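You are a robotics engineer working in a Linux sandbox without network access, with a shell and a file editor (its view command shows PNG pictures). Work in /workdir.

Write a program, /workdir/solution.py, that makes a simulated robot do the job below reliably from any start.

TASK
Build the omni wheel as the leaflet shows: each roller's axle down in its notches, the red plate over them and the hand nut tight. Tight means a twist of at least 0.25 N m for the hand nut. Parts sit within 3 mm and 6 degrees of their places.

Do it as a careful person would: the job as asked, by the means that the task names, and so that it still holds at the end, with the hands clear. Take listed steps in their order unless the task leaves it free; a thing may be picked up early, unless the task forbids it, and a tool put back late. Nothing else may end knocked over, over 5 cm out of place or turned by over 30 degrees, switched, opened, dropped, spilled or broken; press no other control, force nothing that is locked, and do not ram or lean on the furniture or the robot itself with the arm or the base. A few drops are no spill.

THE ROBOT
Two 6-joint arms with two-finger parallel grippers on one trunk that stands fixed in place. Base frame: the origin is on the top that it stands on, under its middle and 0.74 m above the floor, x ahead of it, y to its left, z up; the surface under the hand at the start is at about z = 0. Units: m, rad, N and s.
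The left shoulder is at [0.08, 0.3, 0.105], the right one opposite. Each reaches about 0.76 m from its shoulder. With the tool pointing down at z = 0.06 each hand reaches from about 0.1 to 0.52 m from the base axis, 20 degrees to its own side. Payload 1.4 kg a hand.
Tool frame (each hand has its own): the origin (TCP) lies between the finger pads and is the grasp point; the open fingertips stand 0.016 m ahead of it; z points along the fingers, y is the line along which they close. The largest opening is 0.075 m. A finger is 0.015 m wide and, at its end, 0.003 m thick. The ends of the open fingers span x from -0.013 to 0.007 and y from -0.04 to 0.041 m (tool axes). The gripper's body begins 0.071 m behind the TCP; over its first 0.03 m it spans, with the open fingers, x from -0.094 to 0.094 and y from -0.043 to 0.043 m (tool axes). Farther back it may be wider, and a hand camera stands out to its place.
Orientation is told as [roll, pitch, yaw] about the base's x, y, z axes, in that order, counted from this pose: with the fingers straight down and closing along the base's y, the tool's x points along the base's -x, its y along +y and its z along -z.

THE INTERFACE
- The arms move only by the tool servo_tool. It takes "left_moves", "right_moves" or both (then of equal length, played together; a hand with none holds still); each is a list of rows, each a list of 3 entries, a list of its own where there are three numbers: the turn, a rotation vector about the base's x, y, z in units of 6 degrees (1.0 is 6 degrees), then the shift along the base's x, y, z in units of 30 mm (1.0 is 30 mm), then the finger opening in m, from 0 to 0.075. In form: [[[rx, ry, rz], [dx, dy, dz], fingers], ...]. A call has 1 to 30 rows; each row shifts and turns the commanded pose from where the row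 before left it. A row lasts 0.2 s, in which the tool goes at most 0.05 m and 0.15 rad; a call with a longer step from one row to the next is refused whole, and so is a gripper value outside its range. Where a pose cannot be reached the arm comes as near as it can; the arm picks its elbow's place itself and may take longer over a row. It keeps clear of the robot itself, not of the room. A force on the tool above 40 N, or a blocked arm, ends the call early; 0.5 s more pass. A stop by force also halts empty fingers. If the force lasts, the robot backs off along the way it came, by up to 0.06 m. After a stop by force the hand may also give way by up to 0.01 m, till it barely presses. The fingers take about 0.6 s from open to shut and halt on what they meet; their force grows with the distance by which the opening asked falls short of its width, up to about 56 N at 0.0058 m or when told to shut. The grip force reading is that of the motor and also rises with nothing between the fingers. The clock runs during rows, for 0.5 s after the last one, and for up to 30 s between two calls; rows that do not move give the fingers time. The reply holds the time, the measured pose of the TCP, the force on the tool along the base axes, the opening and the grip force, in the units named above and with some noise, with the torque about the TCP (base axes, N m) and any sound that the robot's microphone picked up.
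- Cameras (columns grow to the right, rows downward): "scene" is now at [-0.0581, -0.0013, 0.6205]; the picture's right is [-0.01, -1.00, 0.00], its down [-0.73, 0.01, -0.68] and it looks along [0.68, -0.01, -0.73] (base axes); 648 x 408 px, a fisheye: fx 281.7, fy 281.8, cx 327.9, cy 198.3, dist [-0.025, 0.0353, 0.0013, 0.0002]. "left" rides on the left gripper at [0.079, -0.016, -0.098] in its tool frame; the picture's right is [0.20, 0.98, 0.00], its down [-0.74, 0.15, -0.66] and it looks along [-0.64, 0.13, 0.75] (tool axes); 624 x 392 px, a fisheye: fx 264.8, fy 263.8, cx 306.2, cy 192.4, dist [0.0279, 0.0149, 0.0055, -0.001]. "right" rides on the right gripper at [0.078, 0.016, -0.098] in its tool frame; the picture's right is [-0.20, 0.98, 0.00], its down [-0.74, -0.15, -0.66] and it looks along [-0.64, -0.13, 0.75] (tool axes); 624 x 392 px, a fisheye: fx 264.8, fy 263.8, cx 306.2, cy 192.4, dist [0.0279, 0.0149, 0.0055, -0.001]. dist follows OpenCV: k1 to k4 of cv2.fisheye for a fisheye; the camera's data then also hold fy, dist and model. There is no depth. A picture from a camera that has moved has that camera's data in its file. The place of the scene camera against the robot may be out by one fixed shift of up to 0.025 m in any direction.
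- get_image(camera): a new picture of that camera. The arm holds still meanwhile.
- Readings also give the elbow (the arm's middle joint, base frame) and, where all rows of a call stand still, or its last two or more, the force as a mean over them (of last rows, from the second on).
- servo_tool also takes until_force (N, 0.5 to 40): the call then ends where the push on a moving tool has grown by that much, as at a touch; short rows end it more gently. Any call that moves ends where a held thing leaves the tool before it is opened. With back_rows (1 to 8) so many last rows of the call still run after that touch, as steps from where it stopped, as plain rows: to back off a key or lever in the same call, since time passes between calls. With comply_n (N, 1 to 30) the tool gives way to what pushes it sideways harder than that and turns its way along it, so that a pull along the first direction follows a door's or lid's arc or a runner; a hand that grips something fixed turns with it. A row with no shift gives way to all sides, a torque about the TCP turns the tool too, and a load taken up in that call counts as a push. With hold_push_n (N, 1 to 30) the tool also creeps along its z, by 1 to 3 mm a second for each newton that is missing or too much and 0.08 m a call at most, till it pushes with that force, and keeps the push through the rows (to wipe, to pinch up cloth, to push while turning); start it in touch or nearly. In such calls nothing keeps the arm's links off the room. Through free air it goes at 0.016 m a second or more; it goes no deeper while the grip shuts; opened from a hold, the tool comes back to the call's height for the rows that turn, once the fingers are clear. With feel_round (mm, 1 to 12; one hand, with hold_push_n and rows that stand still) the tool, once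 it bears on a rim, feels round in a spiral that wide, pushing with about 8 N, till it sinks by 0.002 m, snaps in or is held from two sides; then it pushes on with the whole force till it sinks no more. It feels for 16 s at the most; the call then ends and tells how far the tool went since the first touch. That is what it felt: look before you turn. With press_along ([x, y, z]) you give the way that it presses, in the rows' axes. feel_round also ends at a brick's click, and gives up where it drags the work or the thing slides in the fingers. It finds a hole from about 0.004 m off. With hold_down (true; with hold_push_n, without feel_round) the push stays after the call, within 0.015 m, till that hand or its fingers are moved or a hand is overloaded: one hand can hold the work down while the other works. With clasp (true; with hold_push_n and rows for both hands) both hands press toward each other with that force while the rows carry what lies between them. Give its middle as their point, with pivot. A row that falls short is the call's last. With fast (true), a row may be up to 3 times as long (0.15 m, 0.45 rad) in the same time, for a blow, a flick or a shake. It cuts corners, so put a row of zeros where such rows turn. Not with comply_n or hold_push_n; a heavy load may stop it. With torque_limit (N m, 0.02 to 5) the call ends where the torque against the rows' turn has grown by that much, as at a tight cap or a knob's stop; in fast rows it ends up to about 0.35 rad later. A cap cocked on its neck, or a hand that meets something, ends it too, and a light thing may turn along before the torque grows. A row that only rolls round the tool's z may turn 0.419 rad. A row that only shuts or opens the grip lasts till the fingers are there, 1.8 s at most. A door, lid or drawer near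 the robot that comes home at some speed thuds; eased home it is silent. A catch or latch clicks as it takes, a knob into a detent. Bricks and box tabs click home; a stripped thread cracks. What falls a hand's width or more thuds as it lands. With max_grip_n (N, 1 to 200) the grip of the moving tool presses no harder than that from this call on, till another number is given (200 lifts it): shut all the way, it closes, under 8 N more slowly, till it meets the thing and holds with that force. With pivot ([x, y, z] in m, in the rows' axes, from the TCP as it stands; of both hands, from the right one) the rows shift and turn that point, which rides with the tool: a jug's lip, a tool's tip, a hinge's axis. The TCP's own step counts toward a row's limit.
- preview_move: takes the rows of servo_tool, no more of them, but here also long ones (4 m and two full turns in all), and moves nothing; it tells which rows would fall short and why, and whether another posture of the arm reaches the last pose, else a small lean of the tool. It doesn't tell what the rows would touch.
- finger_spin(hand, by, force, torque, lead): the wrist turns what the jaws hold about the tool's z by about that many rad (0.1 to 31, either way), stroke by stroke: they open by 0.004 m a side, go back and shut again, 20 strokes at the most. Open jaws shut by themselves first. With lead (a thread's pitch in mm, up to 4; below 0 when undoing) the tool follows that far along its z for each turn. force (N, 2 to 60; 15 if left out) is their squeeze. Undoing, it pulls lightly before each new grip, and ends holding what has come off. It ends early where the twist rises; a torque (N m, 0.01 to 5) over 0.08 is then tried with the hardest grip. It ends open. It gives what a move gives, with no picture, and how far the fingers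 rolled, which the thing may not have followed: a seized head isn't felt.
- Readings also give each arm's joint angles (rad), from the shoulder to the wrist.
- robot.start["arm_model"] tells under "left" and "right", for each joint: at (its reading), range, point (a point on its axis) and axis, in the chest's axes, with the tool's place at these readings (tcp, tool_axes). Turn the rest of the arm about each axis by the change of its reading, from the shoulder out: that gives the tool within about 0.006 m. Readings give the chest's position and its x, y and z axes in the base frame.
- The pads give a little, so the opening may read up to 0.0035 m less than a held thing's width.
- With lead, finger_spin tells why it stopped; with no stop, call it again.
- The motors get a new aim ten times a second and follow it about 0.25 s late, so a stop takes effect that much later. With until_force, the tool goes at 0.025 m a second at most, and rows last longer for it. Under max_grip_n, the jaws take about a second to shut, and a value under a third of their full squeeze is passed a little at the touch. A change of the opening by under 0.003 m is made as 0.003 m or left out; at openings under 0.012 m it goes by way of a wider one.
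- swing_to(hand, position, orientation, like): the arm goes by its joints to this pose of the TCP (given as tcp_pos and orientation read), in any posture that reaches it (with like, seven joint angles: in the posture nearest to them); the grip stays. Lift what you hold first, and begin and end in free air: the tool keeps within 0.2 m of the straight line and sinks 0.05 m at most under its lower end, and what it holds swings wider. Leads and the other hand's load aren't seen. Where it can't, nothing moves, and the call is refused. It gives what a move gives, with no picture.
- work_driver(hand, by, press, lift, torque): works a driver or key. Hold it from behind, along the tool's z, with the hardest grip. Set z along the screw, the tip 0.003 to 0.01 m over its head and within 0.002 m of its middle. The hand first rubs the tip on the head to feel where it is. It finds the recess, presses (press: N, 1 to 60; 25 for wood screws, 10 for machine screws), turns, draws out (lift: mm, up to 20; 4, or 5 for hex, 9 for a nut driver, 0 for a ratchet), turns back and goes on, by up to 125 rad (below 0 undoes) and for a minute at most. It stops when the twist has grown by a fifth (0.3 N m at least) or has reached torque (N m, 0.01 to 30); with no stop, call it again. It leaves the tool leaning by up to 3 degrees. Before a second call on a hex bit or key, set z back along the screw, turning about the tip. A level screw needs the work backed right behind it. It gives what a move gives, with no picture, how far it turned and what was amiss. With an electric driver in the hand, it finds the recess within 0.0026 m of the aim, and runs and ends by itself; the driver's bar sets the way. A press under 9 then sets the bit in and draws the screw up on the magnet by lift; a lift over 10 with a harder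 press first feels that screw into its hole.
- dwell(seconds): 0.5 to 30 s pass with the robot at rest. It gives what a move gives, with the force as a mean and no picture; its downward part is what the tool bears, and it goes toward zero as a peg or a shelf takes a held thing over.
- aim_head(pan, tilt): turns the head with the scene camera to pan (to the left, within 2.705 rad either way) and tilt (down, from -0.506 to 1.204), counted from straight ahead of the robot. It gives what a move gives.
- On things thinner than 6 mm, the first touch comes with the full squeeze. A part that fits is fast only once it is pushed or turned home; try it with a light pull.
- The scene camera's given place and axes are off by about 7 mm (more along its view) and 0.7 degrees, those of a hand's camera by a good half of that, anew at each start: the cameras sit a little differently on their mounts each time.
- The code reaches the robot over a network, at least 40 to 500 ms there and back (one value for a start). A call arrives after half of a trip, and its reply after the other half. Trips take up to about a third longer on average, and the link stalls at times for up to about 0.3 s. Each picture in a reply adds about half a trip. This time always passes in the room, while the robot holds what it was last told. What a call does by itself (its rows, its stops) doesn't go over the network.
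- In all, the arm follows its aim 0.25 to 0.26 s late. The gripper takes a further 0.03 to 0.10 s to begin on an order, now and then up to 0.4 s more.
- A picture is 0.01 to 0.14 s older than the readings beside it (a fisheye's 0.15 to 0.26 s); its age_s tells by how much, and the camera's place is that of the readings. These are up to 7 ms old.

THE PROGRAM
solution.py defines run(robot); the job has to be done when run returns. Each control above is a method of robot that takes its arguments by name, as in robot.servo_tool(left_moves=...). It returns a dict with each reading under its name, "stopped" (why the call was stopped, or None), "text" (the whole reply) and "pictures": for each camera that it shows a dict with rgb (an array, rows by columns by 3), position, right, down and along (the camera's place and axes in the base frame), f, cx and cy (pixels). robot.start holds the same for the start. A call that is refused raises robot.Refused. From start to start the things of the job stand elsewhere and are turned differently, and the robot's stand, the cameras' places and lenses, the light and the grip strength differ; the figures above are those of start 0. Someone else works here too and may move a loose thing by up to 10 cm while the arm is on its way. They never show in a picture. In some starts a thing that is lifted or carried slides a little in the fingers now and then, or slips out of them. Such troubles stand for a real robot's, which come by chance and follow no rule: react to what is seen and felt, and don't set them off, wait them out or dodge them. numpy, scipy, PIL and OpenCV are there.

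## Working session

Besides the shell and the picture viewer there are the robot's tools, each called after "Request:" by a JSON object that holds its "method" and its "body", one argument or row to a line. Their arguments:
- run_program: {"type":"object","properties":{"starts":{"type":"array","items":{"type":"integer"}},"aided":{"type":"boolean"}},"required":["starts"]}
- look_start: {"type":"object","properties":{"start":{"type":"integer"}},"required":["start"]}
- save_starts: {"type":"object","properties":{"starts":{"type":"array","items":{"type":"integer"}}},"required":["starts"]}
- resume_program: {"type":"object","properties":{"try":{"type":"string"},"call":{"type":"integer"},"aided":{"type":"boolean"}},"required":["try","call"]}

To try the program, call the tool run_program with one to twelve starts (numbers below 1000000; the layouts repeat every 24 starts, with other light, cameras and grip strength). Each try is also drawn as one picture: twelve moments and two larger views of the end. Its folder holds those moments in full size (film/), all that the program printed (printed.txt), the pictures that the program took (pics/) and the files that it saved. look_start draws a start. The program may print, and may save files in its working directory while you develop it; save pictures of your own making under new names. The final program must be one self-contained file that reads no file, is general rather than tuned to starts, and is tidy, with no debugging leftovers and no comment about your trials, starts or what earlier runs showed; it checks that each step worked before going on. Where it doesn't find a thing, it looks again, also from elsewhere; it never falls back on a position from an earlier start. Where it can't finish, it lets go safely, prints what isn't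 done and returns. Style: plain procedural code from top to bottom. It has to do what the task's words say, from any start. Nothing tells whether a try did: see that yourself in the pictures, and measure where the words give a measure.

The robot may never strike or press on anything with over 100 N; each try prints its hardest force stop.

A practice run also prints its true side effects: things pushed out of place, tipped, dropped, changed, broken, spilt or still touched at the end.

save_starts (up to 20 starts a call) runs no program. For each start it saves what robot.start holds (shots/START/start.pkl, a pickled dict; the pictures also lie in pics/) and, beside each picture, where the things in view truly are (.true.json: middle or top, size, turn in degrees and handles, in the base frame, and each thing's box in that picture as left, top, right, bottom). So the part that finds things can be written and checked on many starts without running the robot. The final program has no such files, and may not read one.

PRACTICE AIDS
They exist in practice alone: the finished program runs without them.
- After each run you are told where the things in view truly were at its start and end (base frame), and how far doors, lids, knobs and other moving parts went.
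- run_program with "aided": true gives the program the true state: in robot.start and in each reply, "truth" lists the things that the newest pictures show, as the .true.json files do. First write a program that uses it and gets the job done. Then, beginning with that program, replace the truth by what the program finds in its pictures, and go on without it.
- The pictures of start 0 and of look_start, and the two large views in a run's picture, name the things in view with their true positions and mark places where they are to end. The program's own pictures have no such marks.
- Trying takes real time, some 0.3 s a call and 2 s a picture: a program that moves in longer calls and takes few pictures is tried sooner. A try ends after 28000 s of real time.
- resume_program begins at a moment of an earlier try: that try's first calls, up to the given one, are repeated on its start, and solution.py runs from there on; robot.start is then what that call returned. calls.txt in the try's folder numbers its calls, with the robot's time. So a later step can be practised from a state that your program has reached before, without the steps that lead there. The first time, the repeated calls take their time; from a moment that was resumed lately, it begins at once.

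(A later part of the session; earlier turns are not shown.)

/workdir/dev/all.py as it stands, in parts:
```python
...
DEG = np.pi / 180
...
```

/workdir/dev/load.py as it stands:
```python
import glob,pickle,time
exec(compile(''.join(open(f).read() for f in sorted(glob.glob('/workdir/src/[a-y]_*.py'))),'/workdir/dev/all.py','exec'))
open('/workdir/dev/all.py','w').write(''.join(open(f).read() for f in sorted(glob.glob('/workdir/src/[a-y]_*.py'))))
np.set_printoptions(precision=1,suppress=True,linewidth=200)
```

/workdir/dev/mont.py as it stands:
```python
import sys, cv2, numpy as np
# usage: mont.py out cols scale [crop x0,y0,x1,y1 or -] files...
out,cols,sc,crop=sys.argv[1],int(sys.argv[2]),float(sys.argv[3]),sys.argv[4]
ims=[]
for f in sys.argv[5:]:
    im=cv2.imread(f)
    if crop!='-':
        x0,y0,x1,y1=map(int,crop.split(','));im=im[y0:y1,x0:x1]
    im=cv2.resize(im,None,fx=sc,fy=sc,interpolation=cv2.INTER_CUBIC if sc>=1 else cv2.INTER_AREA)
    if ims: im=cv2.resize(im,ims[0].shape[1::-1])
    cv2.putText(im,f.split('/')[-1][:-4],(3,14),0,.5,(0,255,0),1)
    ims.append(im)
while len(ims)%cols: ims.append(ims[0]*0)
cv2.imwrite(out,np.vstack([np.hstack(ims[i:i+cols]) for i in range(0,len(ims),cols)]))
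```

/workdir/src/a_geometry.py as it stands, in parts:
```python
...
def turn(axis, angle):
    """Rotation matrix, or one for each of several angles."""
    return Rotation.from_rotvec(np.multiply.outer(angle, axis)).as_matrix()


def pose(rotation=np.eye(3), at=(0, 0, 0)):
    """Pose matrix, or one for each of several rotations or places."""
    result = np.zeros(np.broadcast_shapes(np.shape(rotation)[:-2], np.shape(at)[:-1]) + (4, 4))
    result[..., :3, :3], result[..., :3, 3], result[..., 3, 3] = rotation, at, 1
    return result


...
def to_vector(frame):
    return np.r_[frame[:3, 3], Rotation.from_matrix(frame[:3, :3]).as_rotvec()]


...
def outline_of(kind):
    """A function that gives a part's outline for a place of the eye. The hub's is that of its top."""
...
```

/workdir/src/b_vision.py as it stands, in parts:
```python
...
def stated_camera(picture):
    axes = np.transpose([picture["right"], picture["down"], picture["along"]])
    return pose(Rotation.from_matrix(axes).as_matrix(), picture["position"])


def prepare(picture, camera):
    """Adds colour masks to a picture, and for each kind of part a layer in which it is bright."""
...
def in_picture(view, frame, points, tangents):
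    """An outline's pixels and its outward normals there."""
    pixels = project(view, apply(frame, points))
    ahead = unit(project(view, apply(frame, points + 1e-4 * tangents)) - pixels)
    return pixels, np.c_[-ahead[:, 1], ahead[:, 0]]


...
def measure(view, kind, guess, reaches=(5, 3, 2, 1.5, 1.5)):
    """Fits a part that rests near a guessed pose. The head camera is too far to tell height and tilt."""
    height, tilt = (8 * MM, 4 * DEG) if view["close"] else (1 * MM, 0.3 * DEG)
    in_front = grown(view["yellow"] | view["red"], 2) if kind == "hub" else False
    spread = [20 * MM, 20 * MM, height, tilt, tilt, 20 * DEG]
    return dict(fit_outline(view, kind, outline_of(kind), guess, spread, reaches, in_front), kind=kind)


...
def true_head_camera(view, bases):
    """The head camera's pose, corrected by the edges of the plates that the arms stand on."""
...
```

```bash
cd /workdir; python dev/mont.py dev/m.png 3 1 - shots/{0,2,4,7,11,13,16,20,23}/pics/*scene.png; ls shots/0/pics; cat runs/007_start13/calls.txt | head -20
```

```text
000_left.json
000_left.png
000_left.true.json
000_right.json
000_right.png
000_right.true.json
000_scene.json
000_scene.png
000_scene.true.json
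1 1.4 s servo_tool
2 2.7 s servo_tool
3 2.9 s get_image
4 4.5 s servo_tool
5 4.7 s get_image
6 6.3 s servo_tool
7 6.5 s get_image
8 8.1 s servo_tool
9 8.3 s get_image
10 10.1 s servo_tool
11 10.2 s get_image
12 11.8 s servo_tool
13 12.0 s get_image
14 13.8 s servo_tool
15 14.0 s get_image
16 15.6 s servo_tool
17 16.9 s servo_tool
18 17.1 s get_image
19 18.7 s servo_tool
20 18.9 s get_image
```

View /workdir/dev/m.png

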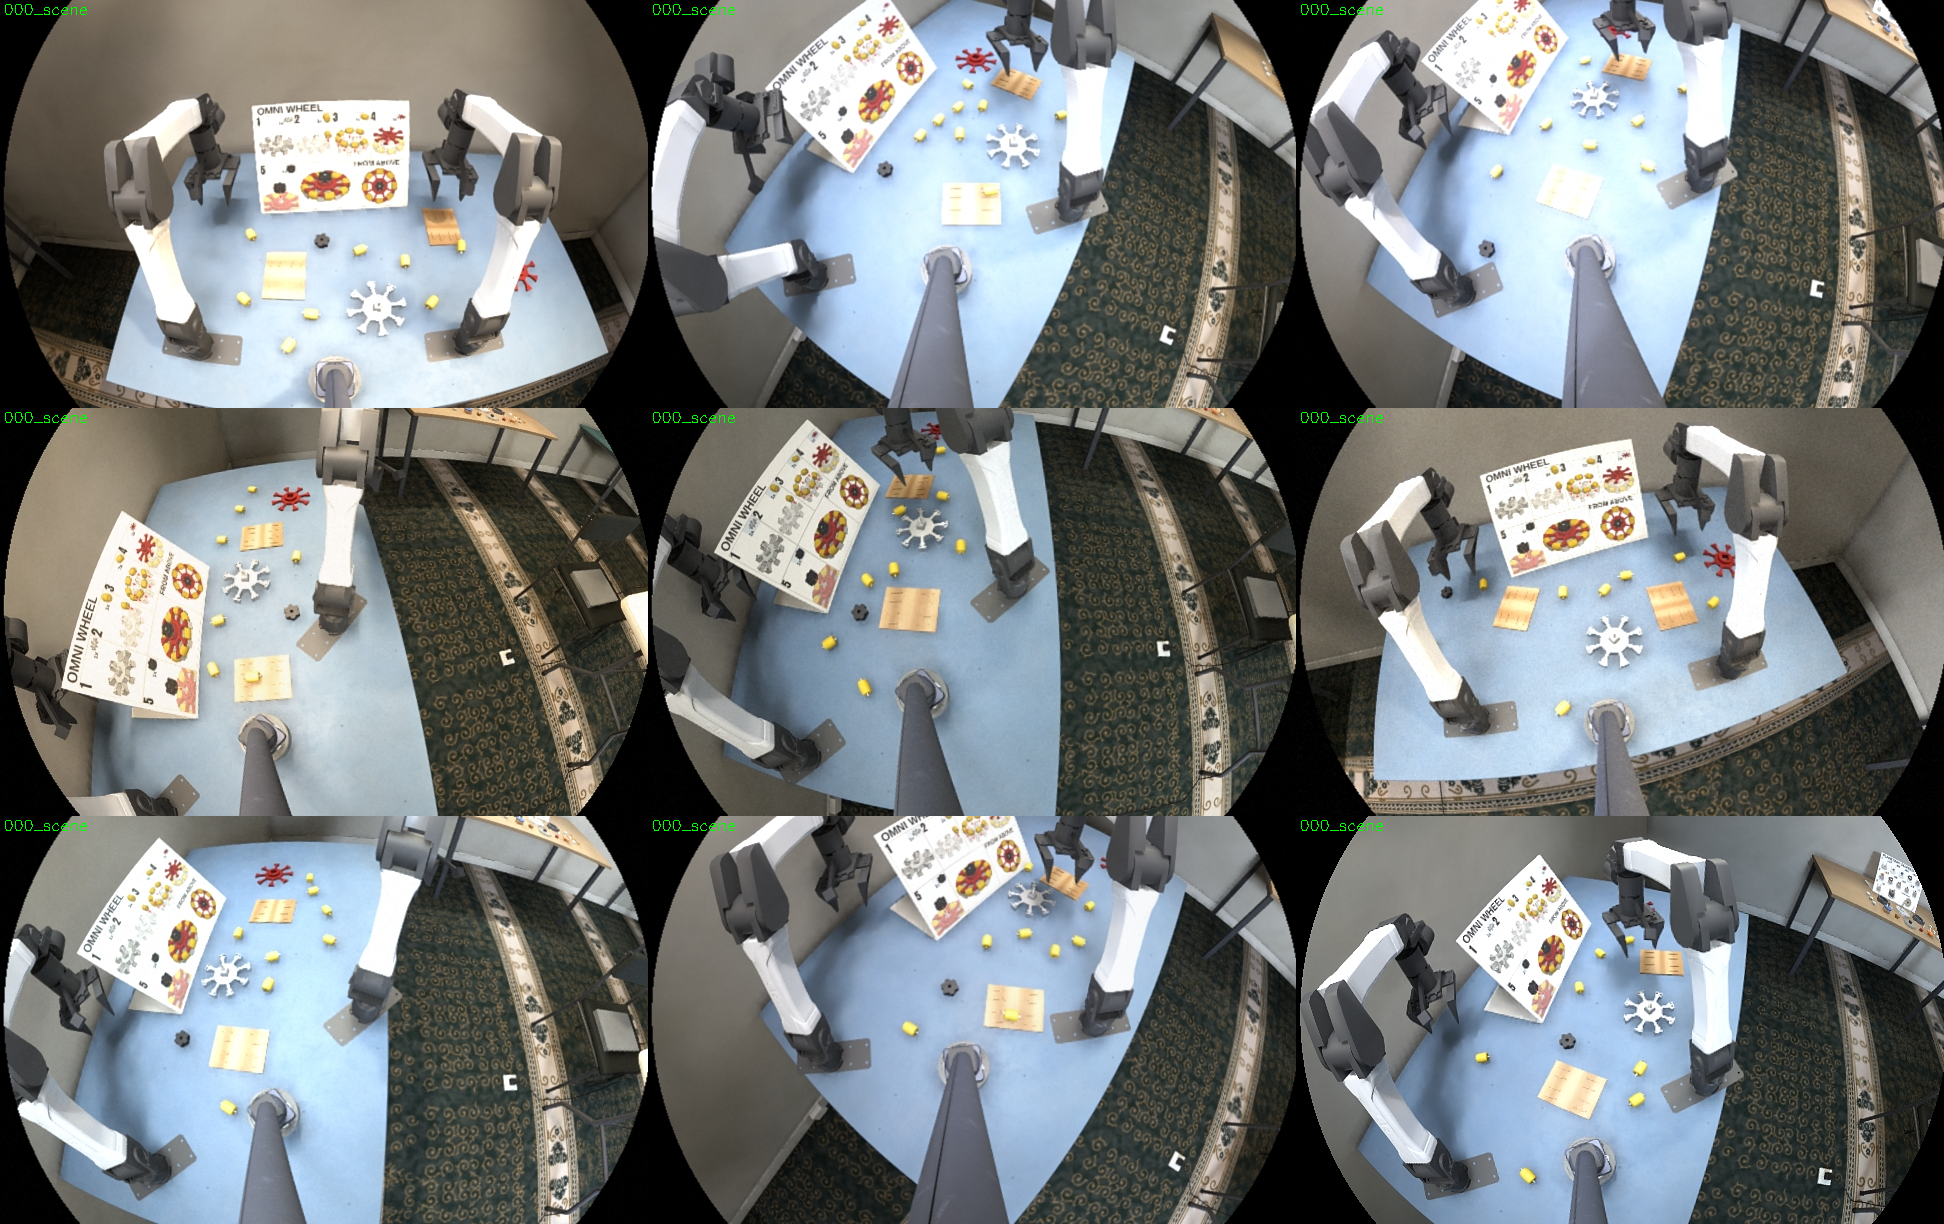

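View /workdir/dev/lay.png

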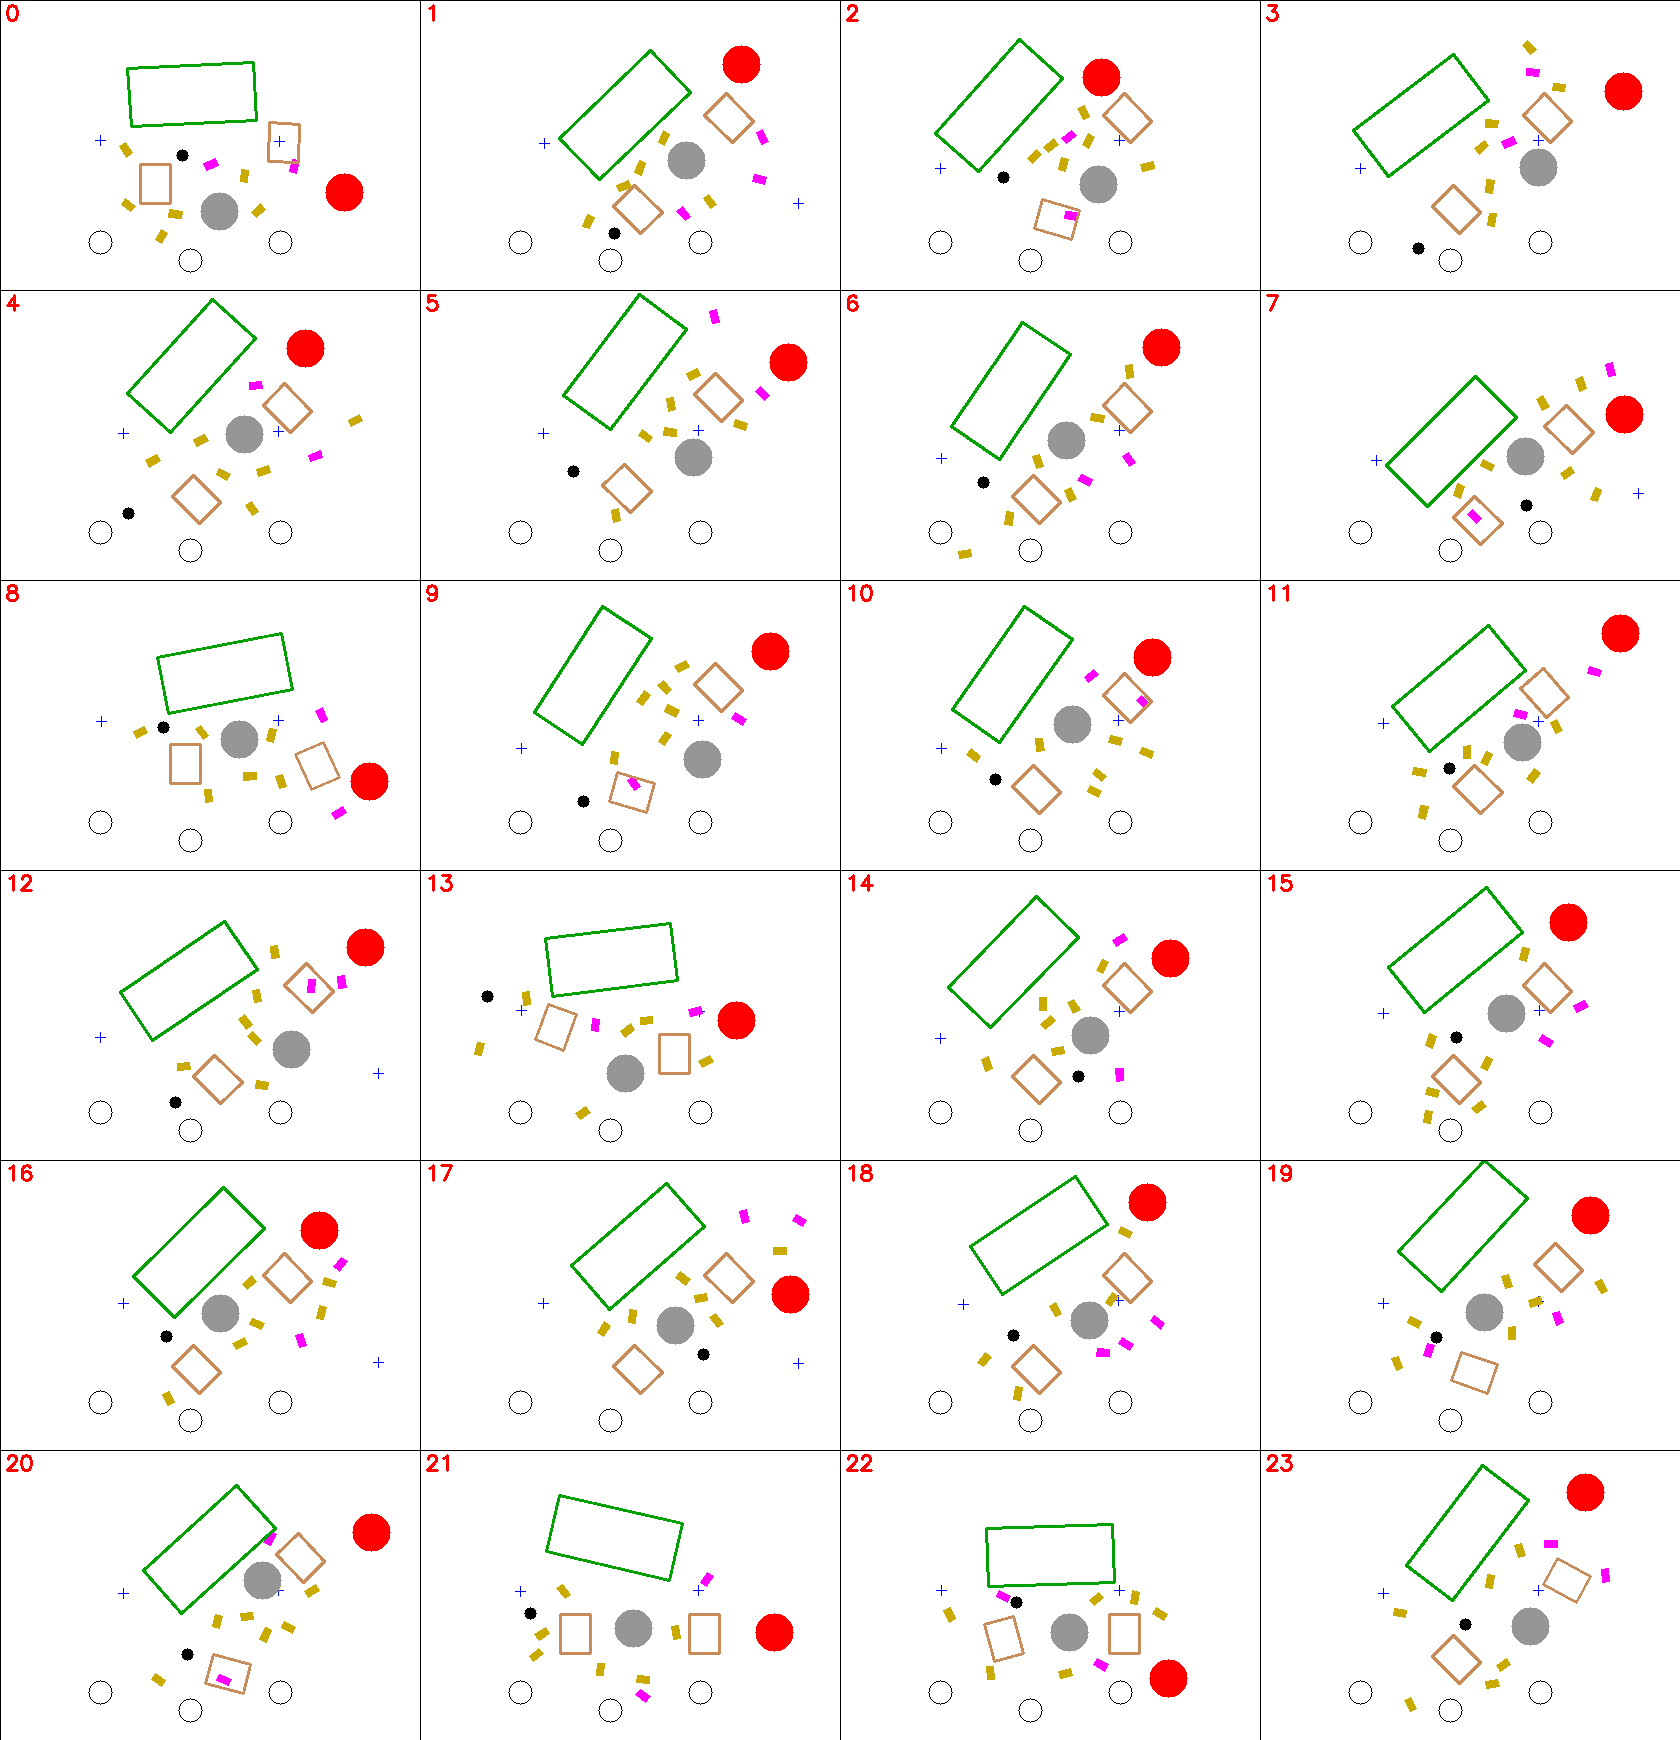

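```bash
cd /workdir/dev; cat layouts.py; cat > t1.py <<'E'
from load import *
LY=pickle.load(open('layouts.pkl','rb'));B=[np.array([.06,.3,0]),np.array([.06,-.3,0])]
T=[]
for s in (0,2,4,7,11,13,16,20):
    c=pickle.load(open(f'../shots/{s}/start.pkl','rb'))['pictures']['scene'];v=prepare(c,stated_camera(c));v['close']=False
    v['camera']=true_head_camera(v,B)
    t=[t for t in LY[s%24] if 'hub' in t['name']][0]
    g=pose(turn(Z,t['yaw']*DEG),[*t['centre'][:2],0])
    th=measure(v,'hub',g,(4,3,2,1.5,1.5));print(s,th['fit'],th['seen'],to_vector(inv(g)@th['pose'])*1000)
    px,n=in_picture(v,th['pose'],*outline_of('hub')(0));u=px.mean(0).astype(int)-40
    im=cv2.resize(c['rgb'][u[1]:u[1]+80,u[0]:u[0]+80,::-1],None,fx=6,fy=6,interpolation=cv2.INTER_CUBIC)
    for p,q in zip(px[::3],n[::3]): cv2.line(im,tuple(((p-u+.5)*6).astype(int)),tuple(((p+q-u+.5)*6).astype(int)),(0,0,255))
    T.append(im)
cv2.imwrite('m.png',np.vstack([np.hstack(T[:4]),np.hstack(T[4:])]))
E
python t1.py
```

```text
import pickle, json, numpy as np, cv2
L={}
ims=[]
for s in range(24):
    d=pickle.load(open(f'shots/{s}/start.pkl','rb'))
    th={}
    for c in ['scene','left','right']:
        for t in json.load(open(f'shots/{s}/pics/000_{c}.true.json'))['things']:
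            th[(t['name'],tuple(t['centre']))]=t
    L[s]=list(th.values())
    S=300
    im=np.full((290,420,3),255,np.uint8)
    P=lambda x,y:(int(190-y*S),int(260-x*S))
    for c in [(0.06,0.3),(0.06,-0.3),(0,0)]: cv2.circle(im,P(*c),12,(0,0,0),1)
    for h in ['left','right']: cv2.drawMarker(im,P(*d[h+'_tcp_pos'][:2]),(255,0,0),0,10)
    for t in L[s]:
        col={'rubber roller':(0,170,200),'clamp plate':(0,0,255),'hand nut':(0,0,0),'omni wheel hub':(150,150,150),'roller rack':(90,140,200),'leaflet':(0,160,0)}[t['name']]
        a=np.radians(t['yaw']);R=np.array([[np.cos(a),-np.sin(a)],[np.sin(a),np.cos(a)]])
        if t['name'] in('clamp plate','omni wheel hub','hand nut'):
            cv2.circle(im,P(*t['centre'][:2]),int(t['size'][0]/2*S),col,-1)
        else:
            pts=np.array([P(*(np.array(t['centre'][:2])+R@(np.array(t['size'][:2])*k/2))) for k in [(1,1),(1,-1),(-1,-1),(-1,1)]])
            if t['name']=='rubber roller': cv2.fillPoly(im,[pts],col if t['tilt']<2 and t['centre'][2]<0.0135 else (255,0,255))
            else: cv2.polylines(im,[pts],True,col,2)
    cv2.putText(im,str(s),(5,20),0,.7,(0,0,255),2); im[0]=0; im[:,0]=0
    ims.append(im)
    print(s,len(L[s]),[(t['centre'],t['tilt']) for t in L[s] if t['name']=='rubber roller' and (t['tilt']>0 or t['centre'][2]>0.0125)], [(t['centre'],t['size'],t['yaw']) for t in L[s] if t['name']=='leaflet'])
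pickle.dump(L,open('dev/layouts.pkl','wb'))
cv2.imwrite('dev/lay.png',np.vstack([np.hstack(ims[r*4:r*4+4]) for r in range(6)]))
0 0.9178571428571428 1.0 [ 1.8 -1.1  4.   3.3 12.1  3.9]
2 0.9321428571428572 1.0 [-3.8  0.7  1.5  2.5 -4.9 -7.4]
4 0.9 1.0 [-5.   0.9  1.2  2.2 -7.6  6.4]
7 0.9142857142857143 1.0 [ 1.4  0.1  2.2 -3.6  9.5  5.7]
11 0.9565217391304348 0.9857142857142858 [ -0.2  -0.7   2.7   5.7 -12.   -1.5]
13 0.8607142857142858 1.0 [ -1.2   1.5   3.7  -7.6 -10.    4.9]
16 0.8964285714285715 1.0 [ 1.8 -0.6  2.7 -9.2  9.3  3.3]
20 0.9071428571428571 1.0 [-1.1 -1.4  2.1 -3.9 11.2 -1.9]
```

View /workdir/dev/m.png

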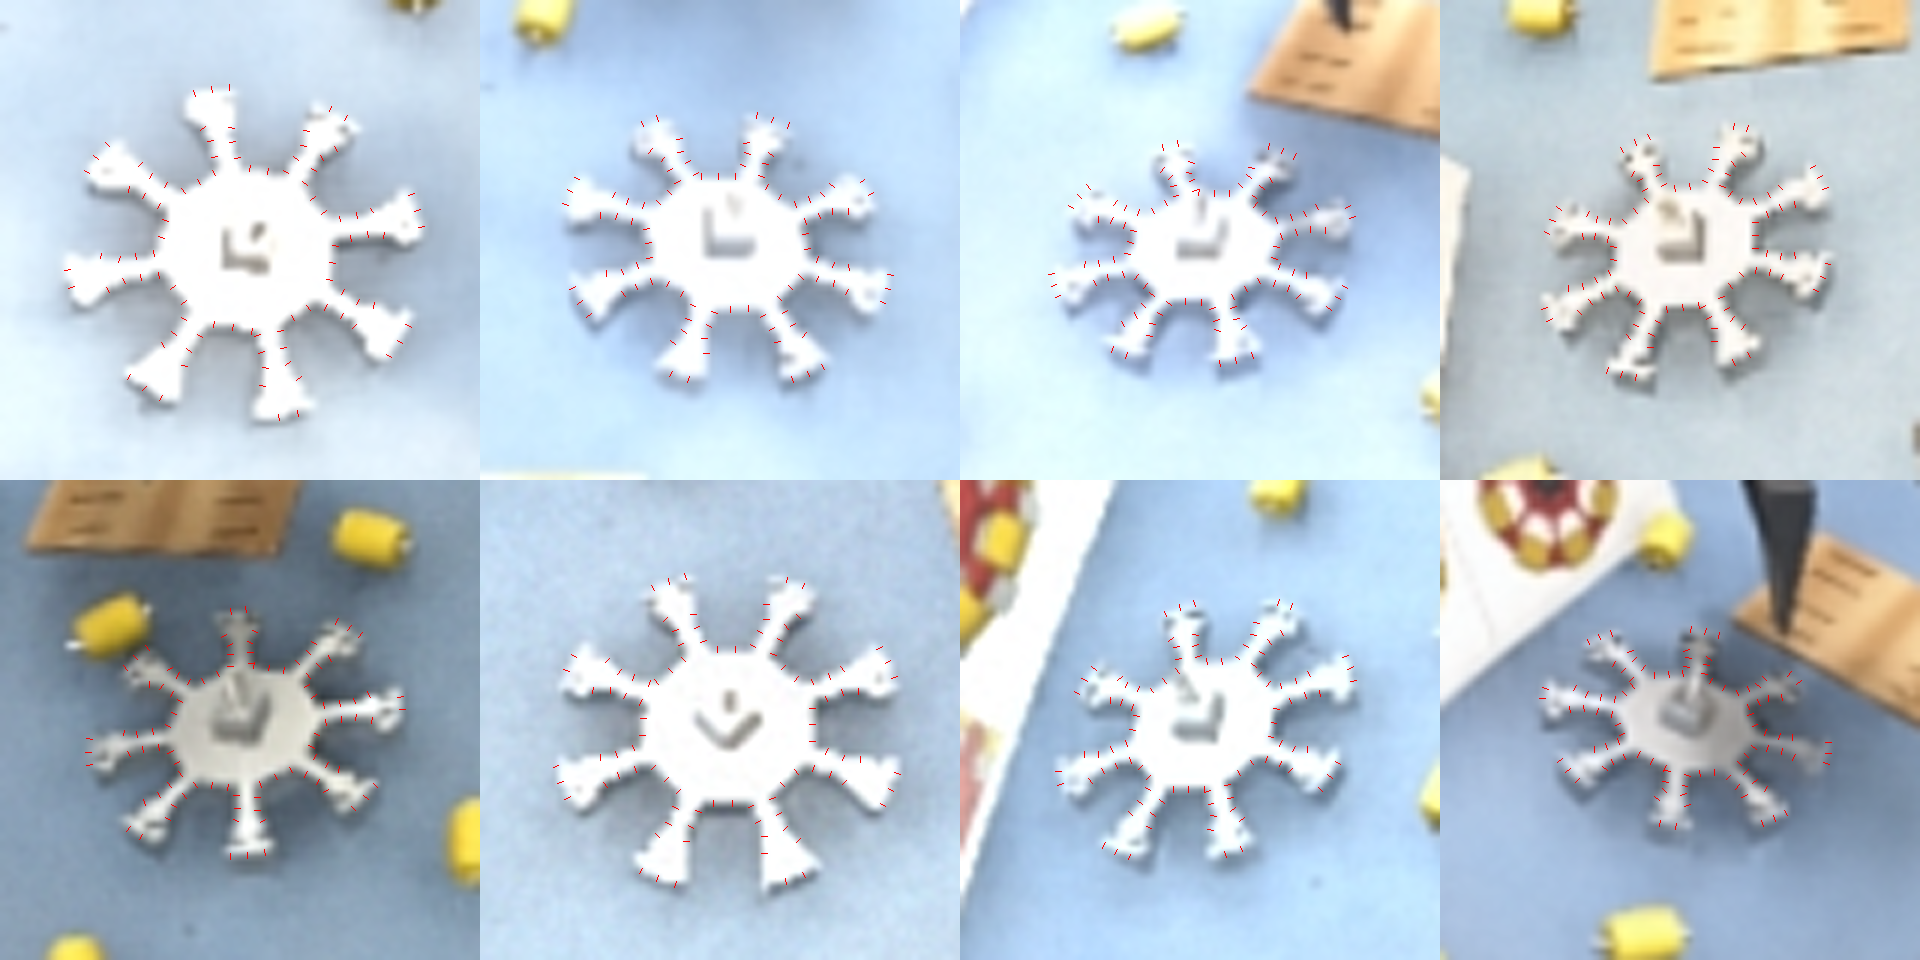

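```bash
cd /workdir/dev; cat > t1.py <<'E'
from load import *
T=[]
for s in (0,2,4,5,8,15,22,25,7):
    c=pickle.load(open(f'../shots/{s}/start.pkl','rb'))['pictures']['scene']
    r,g,b=cv2.split(c['rgb'].astype(np.float32))
    y=g-b-1.0*np.maximum(r-g,0)
    T.append(np.clip(y*2+60,0,255))
cv2.imwrite('m.png',np.vstack([np.hstack(T[k:k+3]) for k in (0,3,6)]))
E
python t1.py
```

```text
[ WARN:0@0.191] global loadsave.cpp:1063 imwrite_ Unsupported depth image for selected encoder is fallbacked to CV_8U.
```

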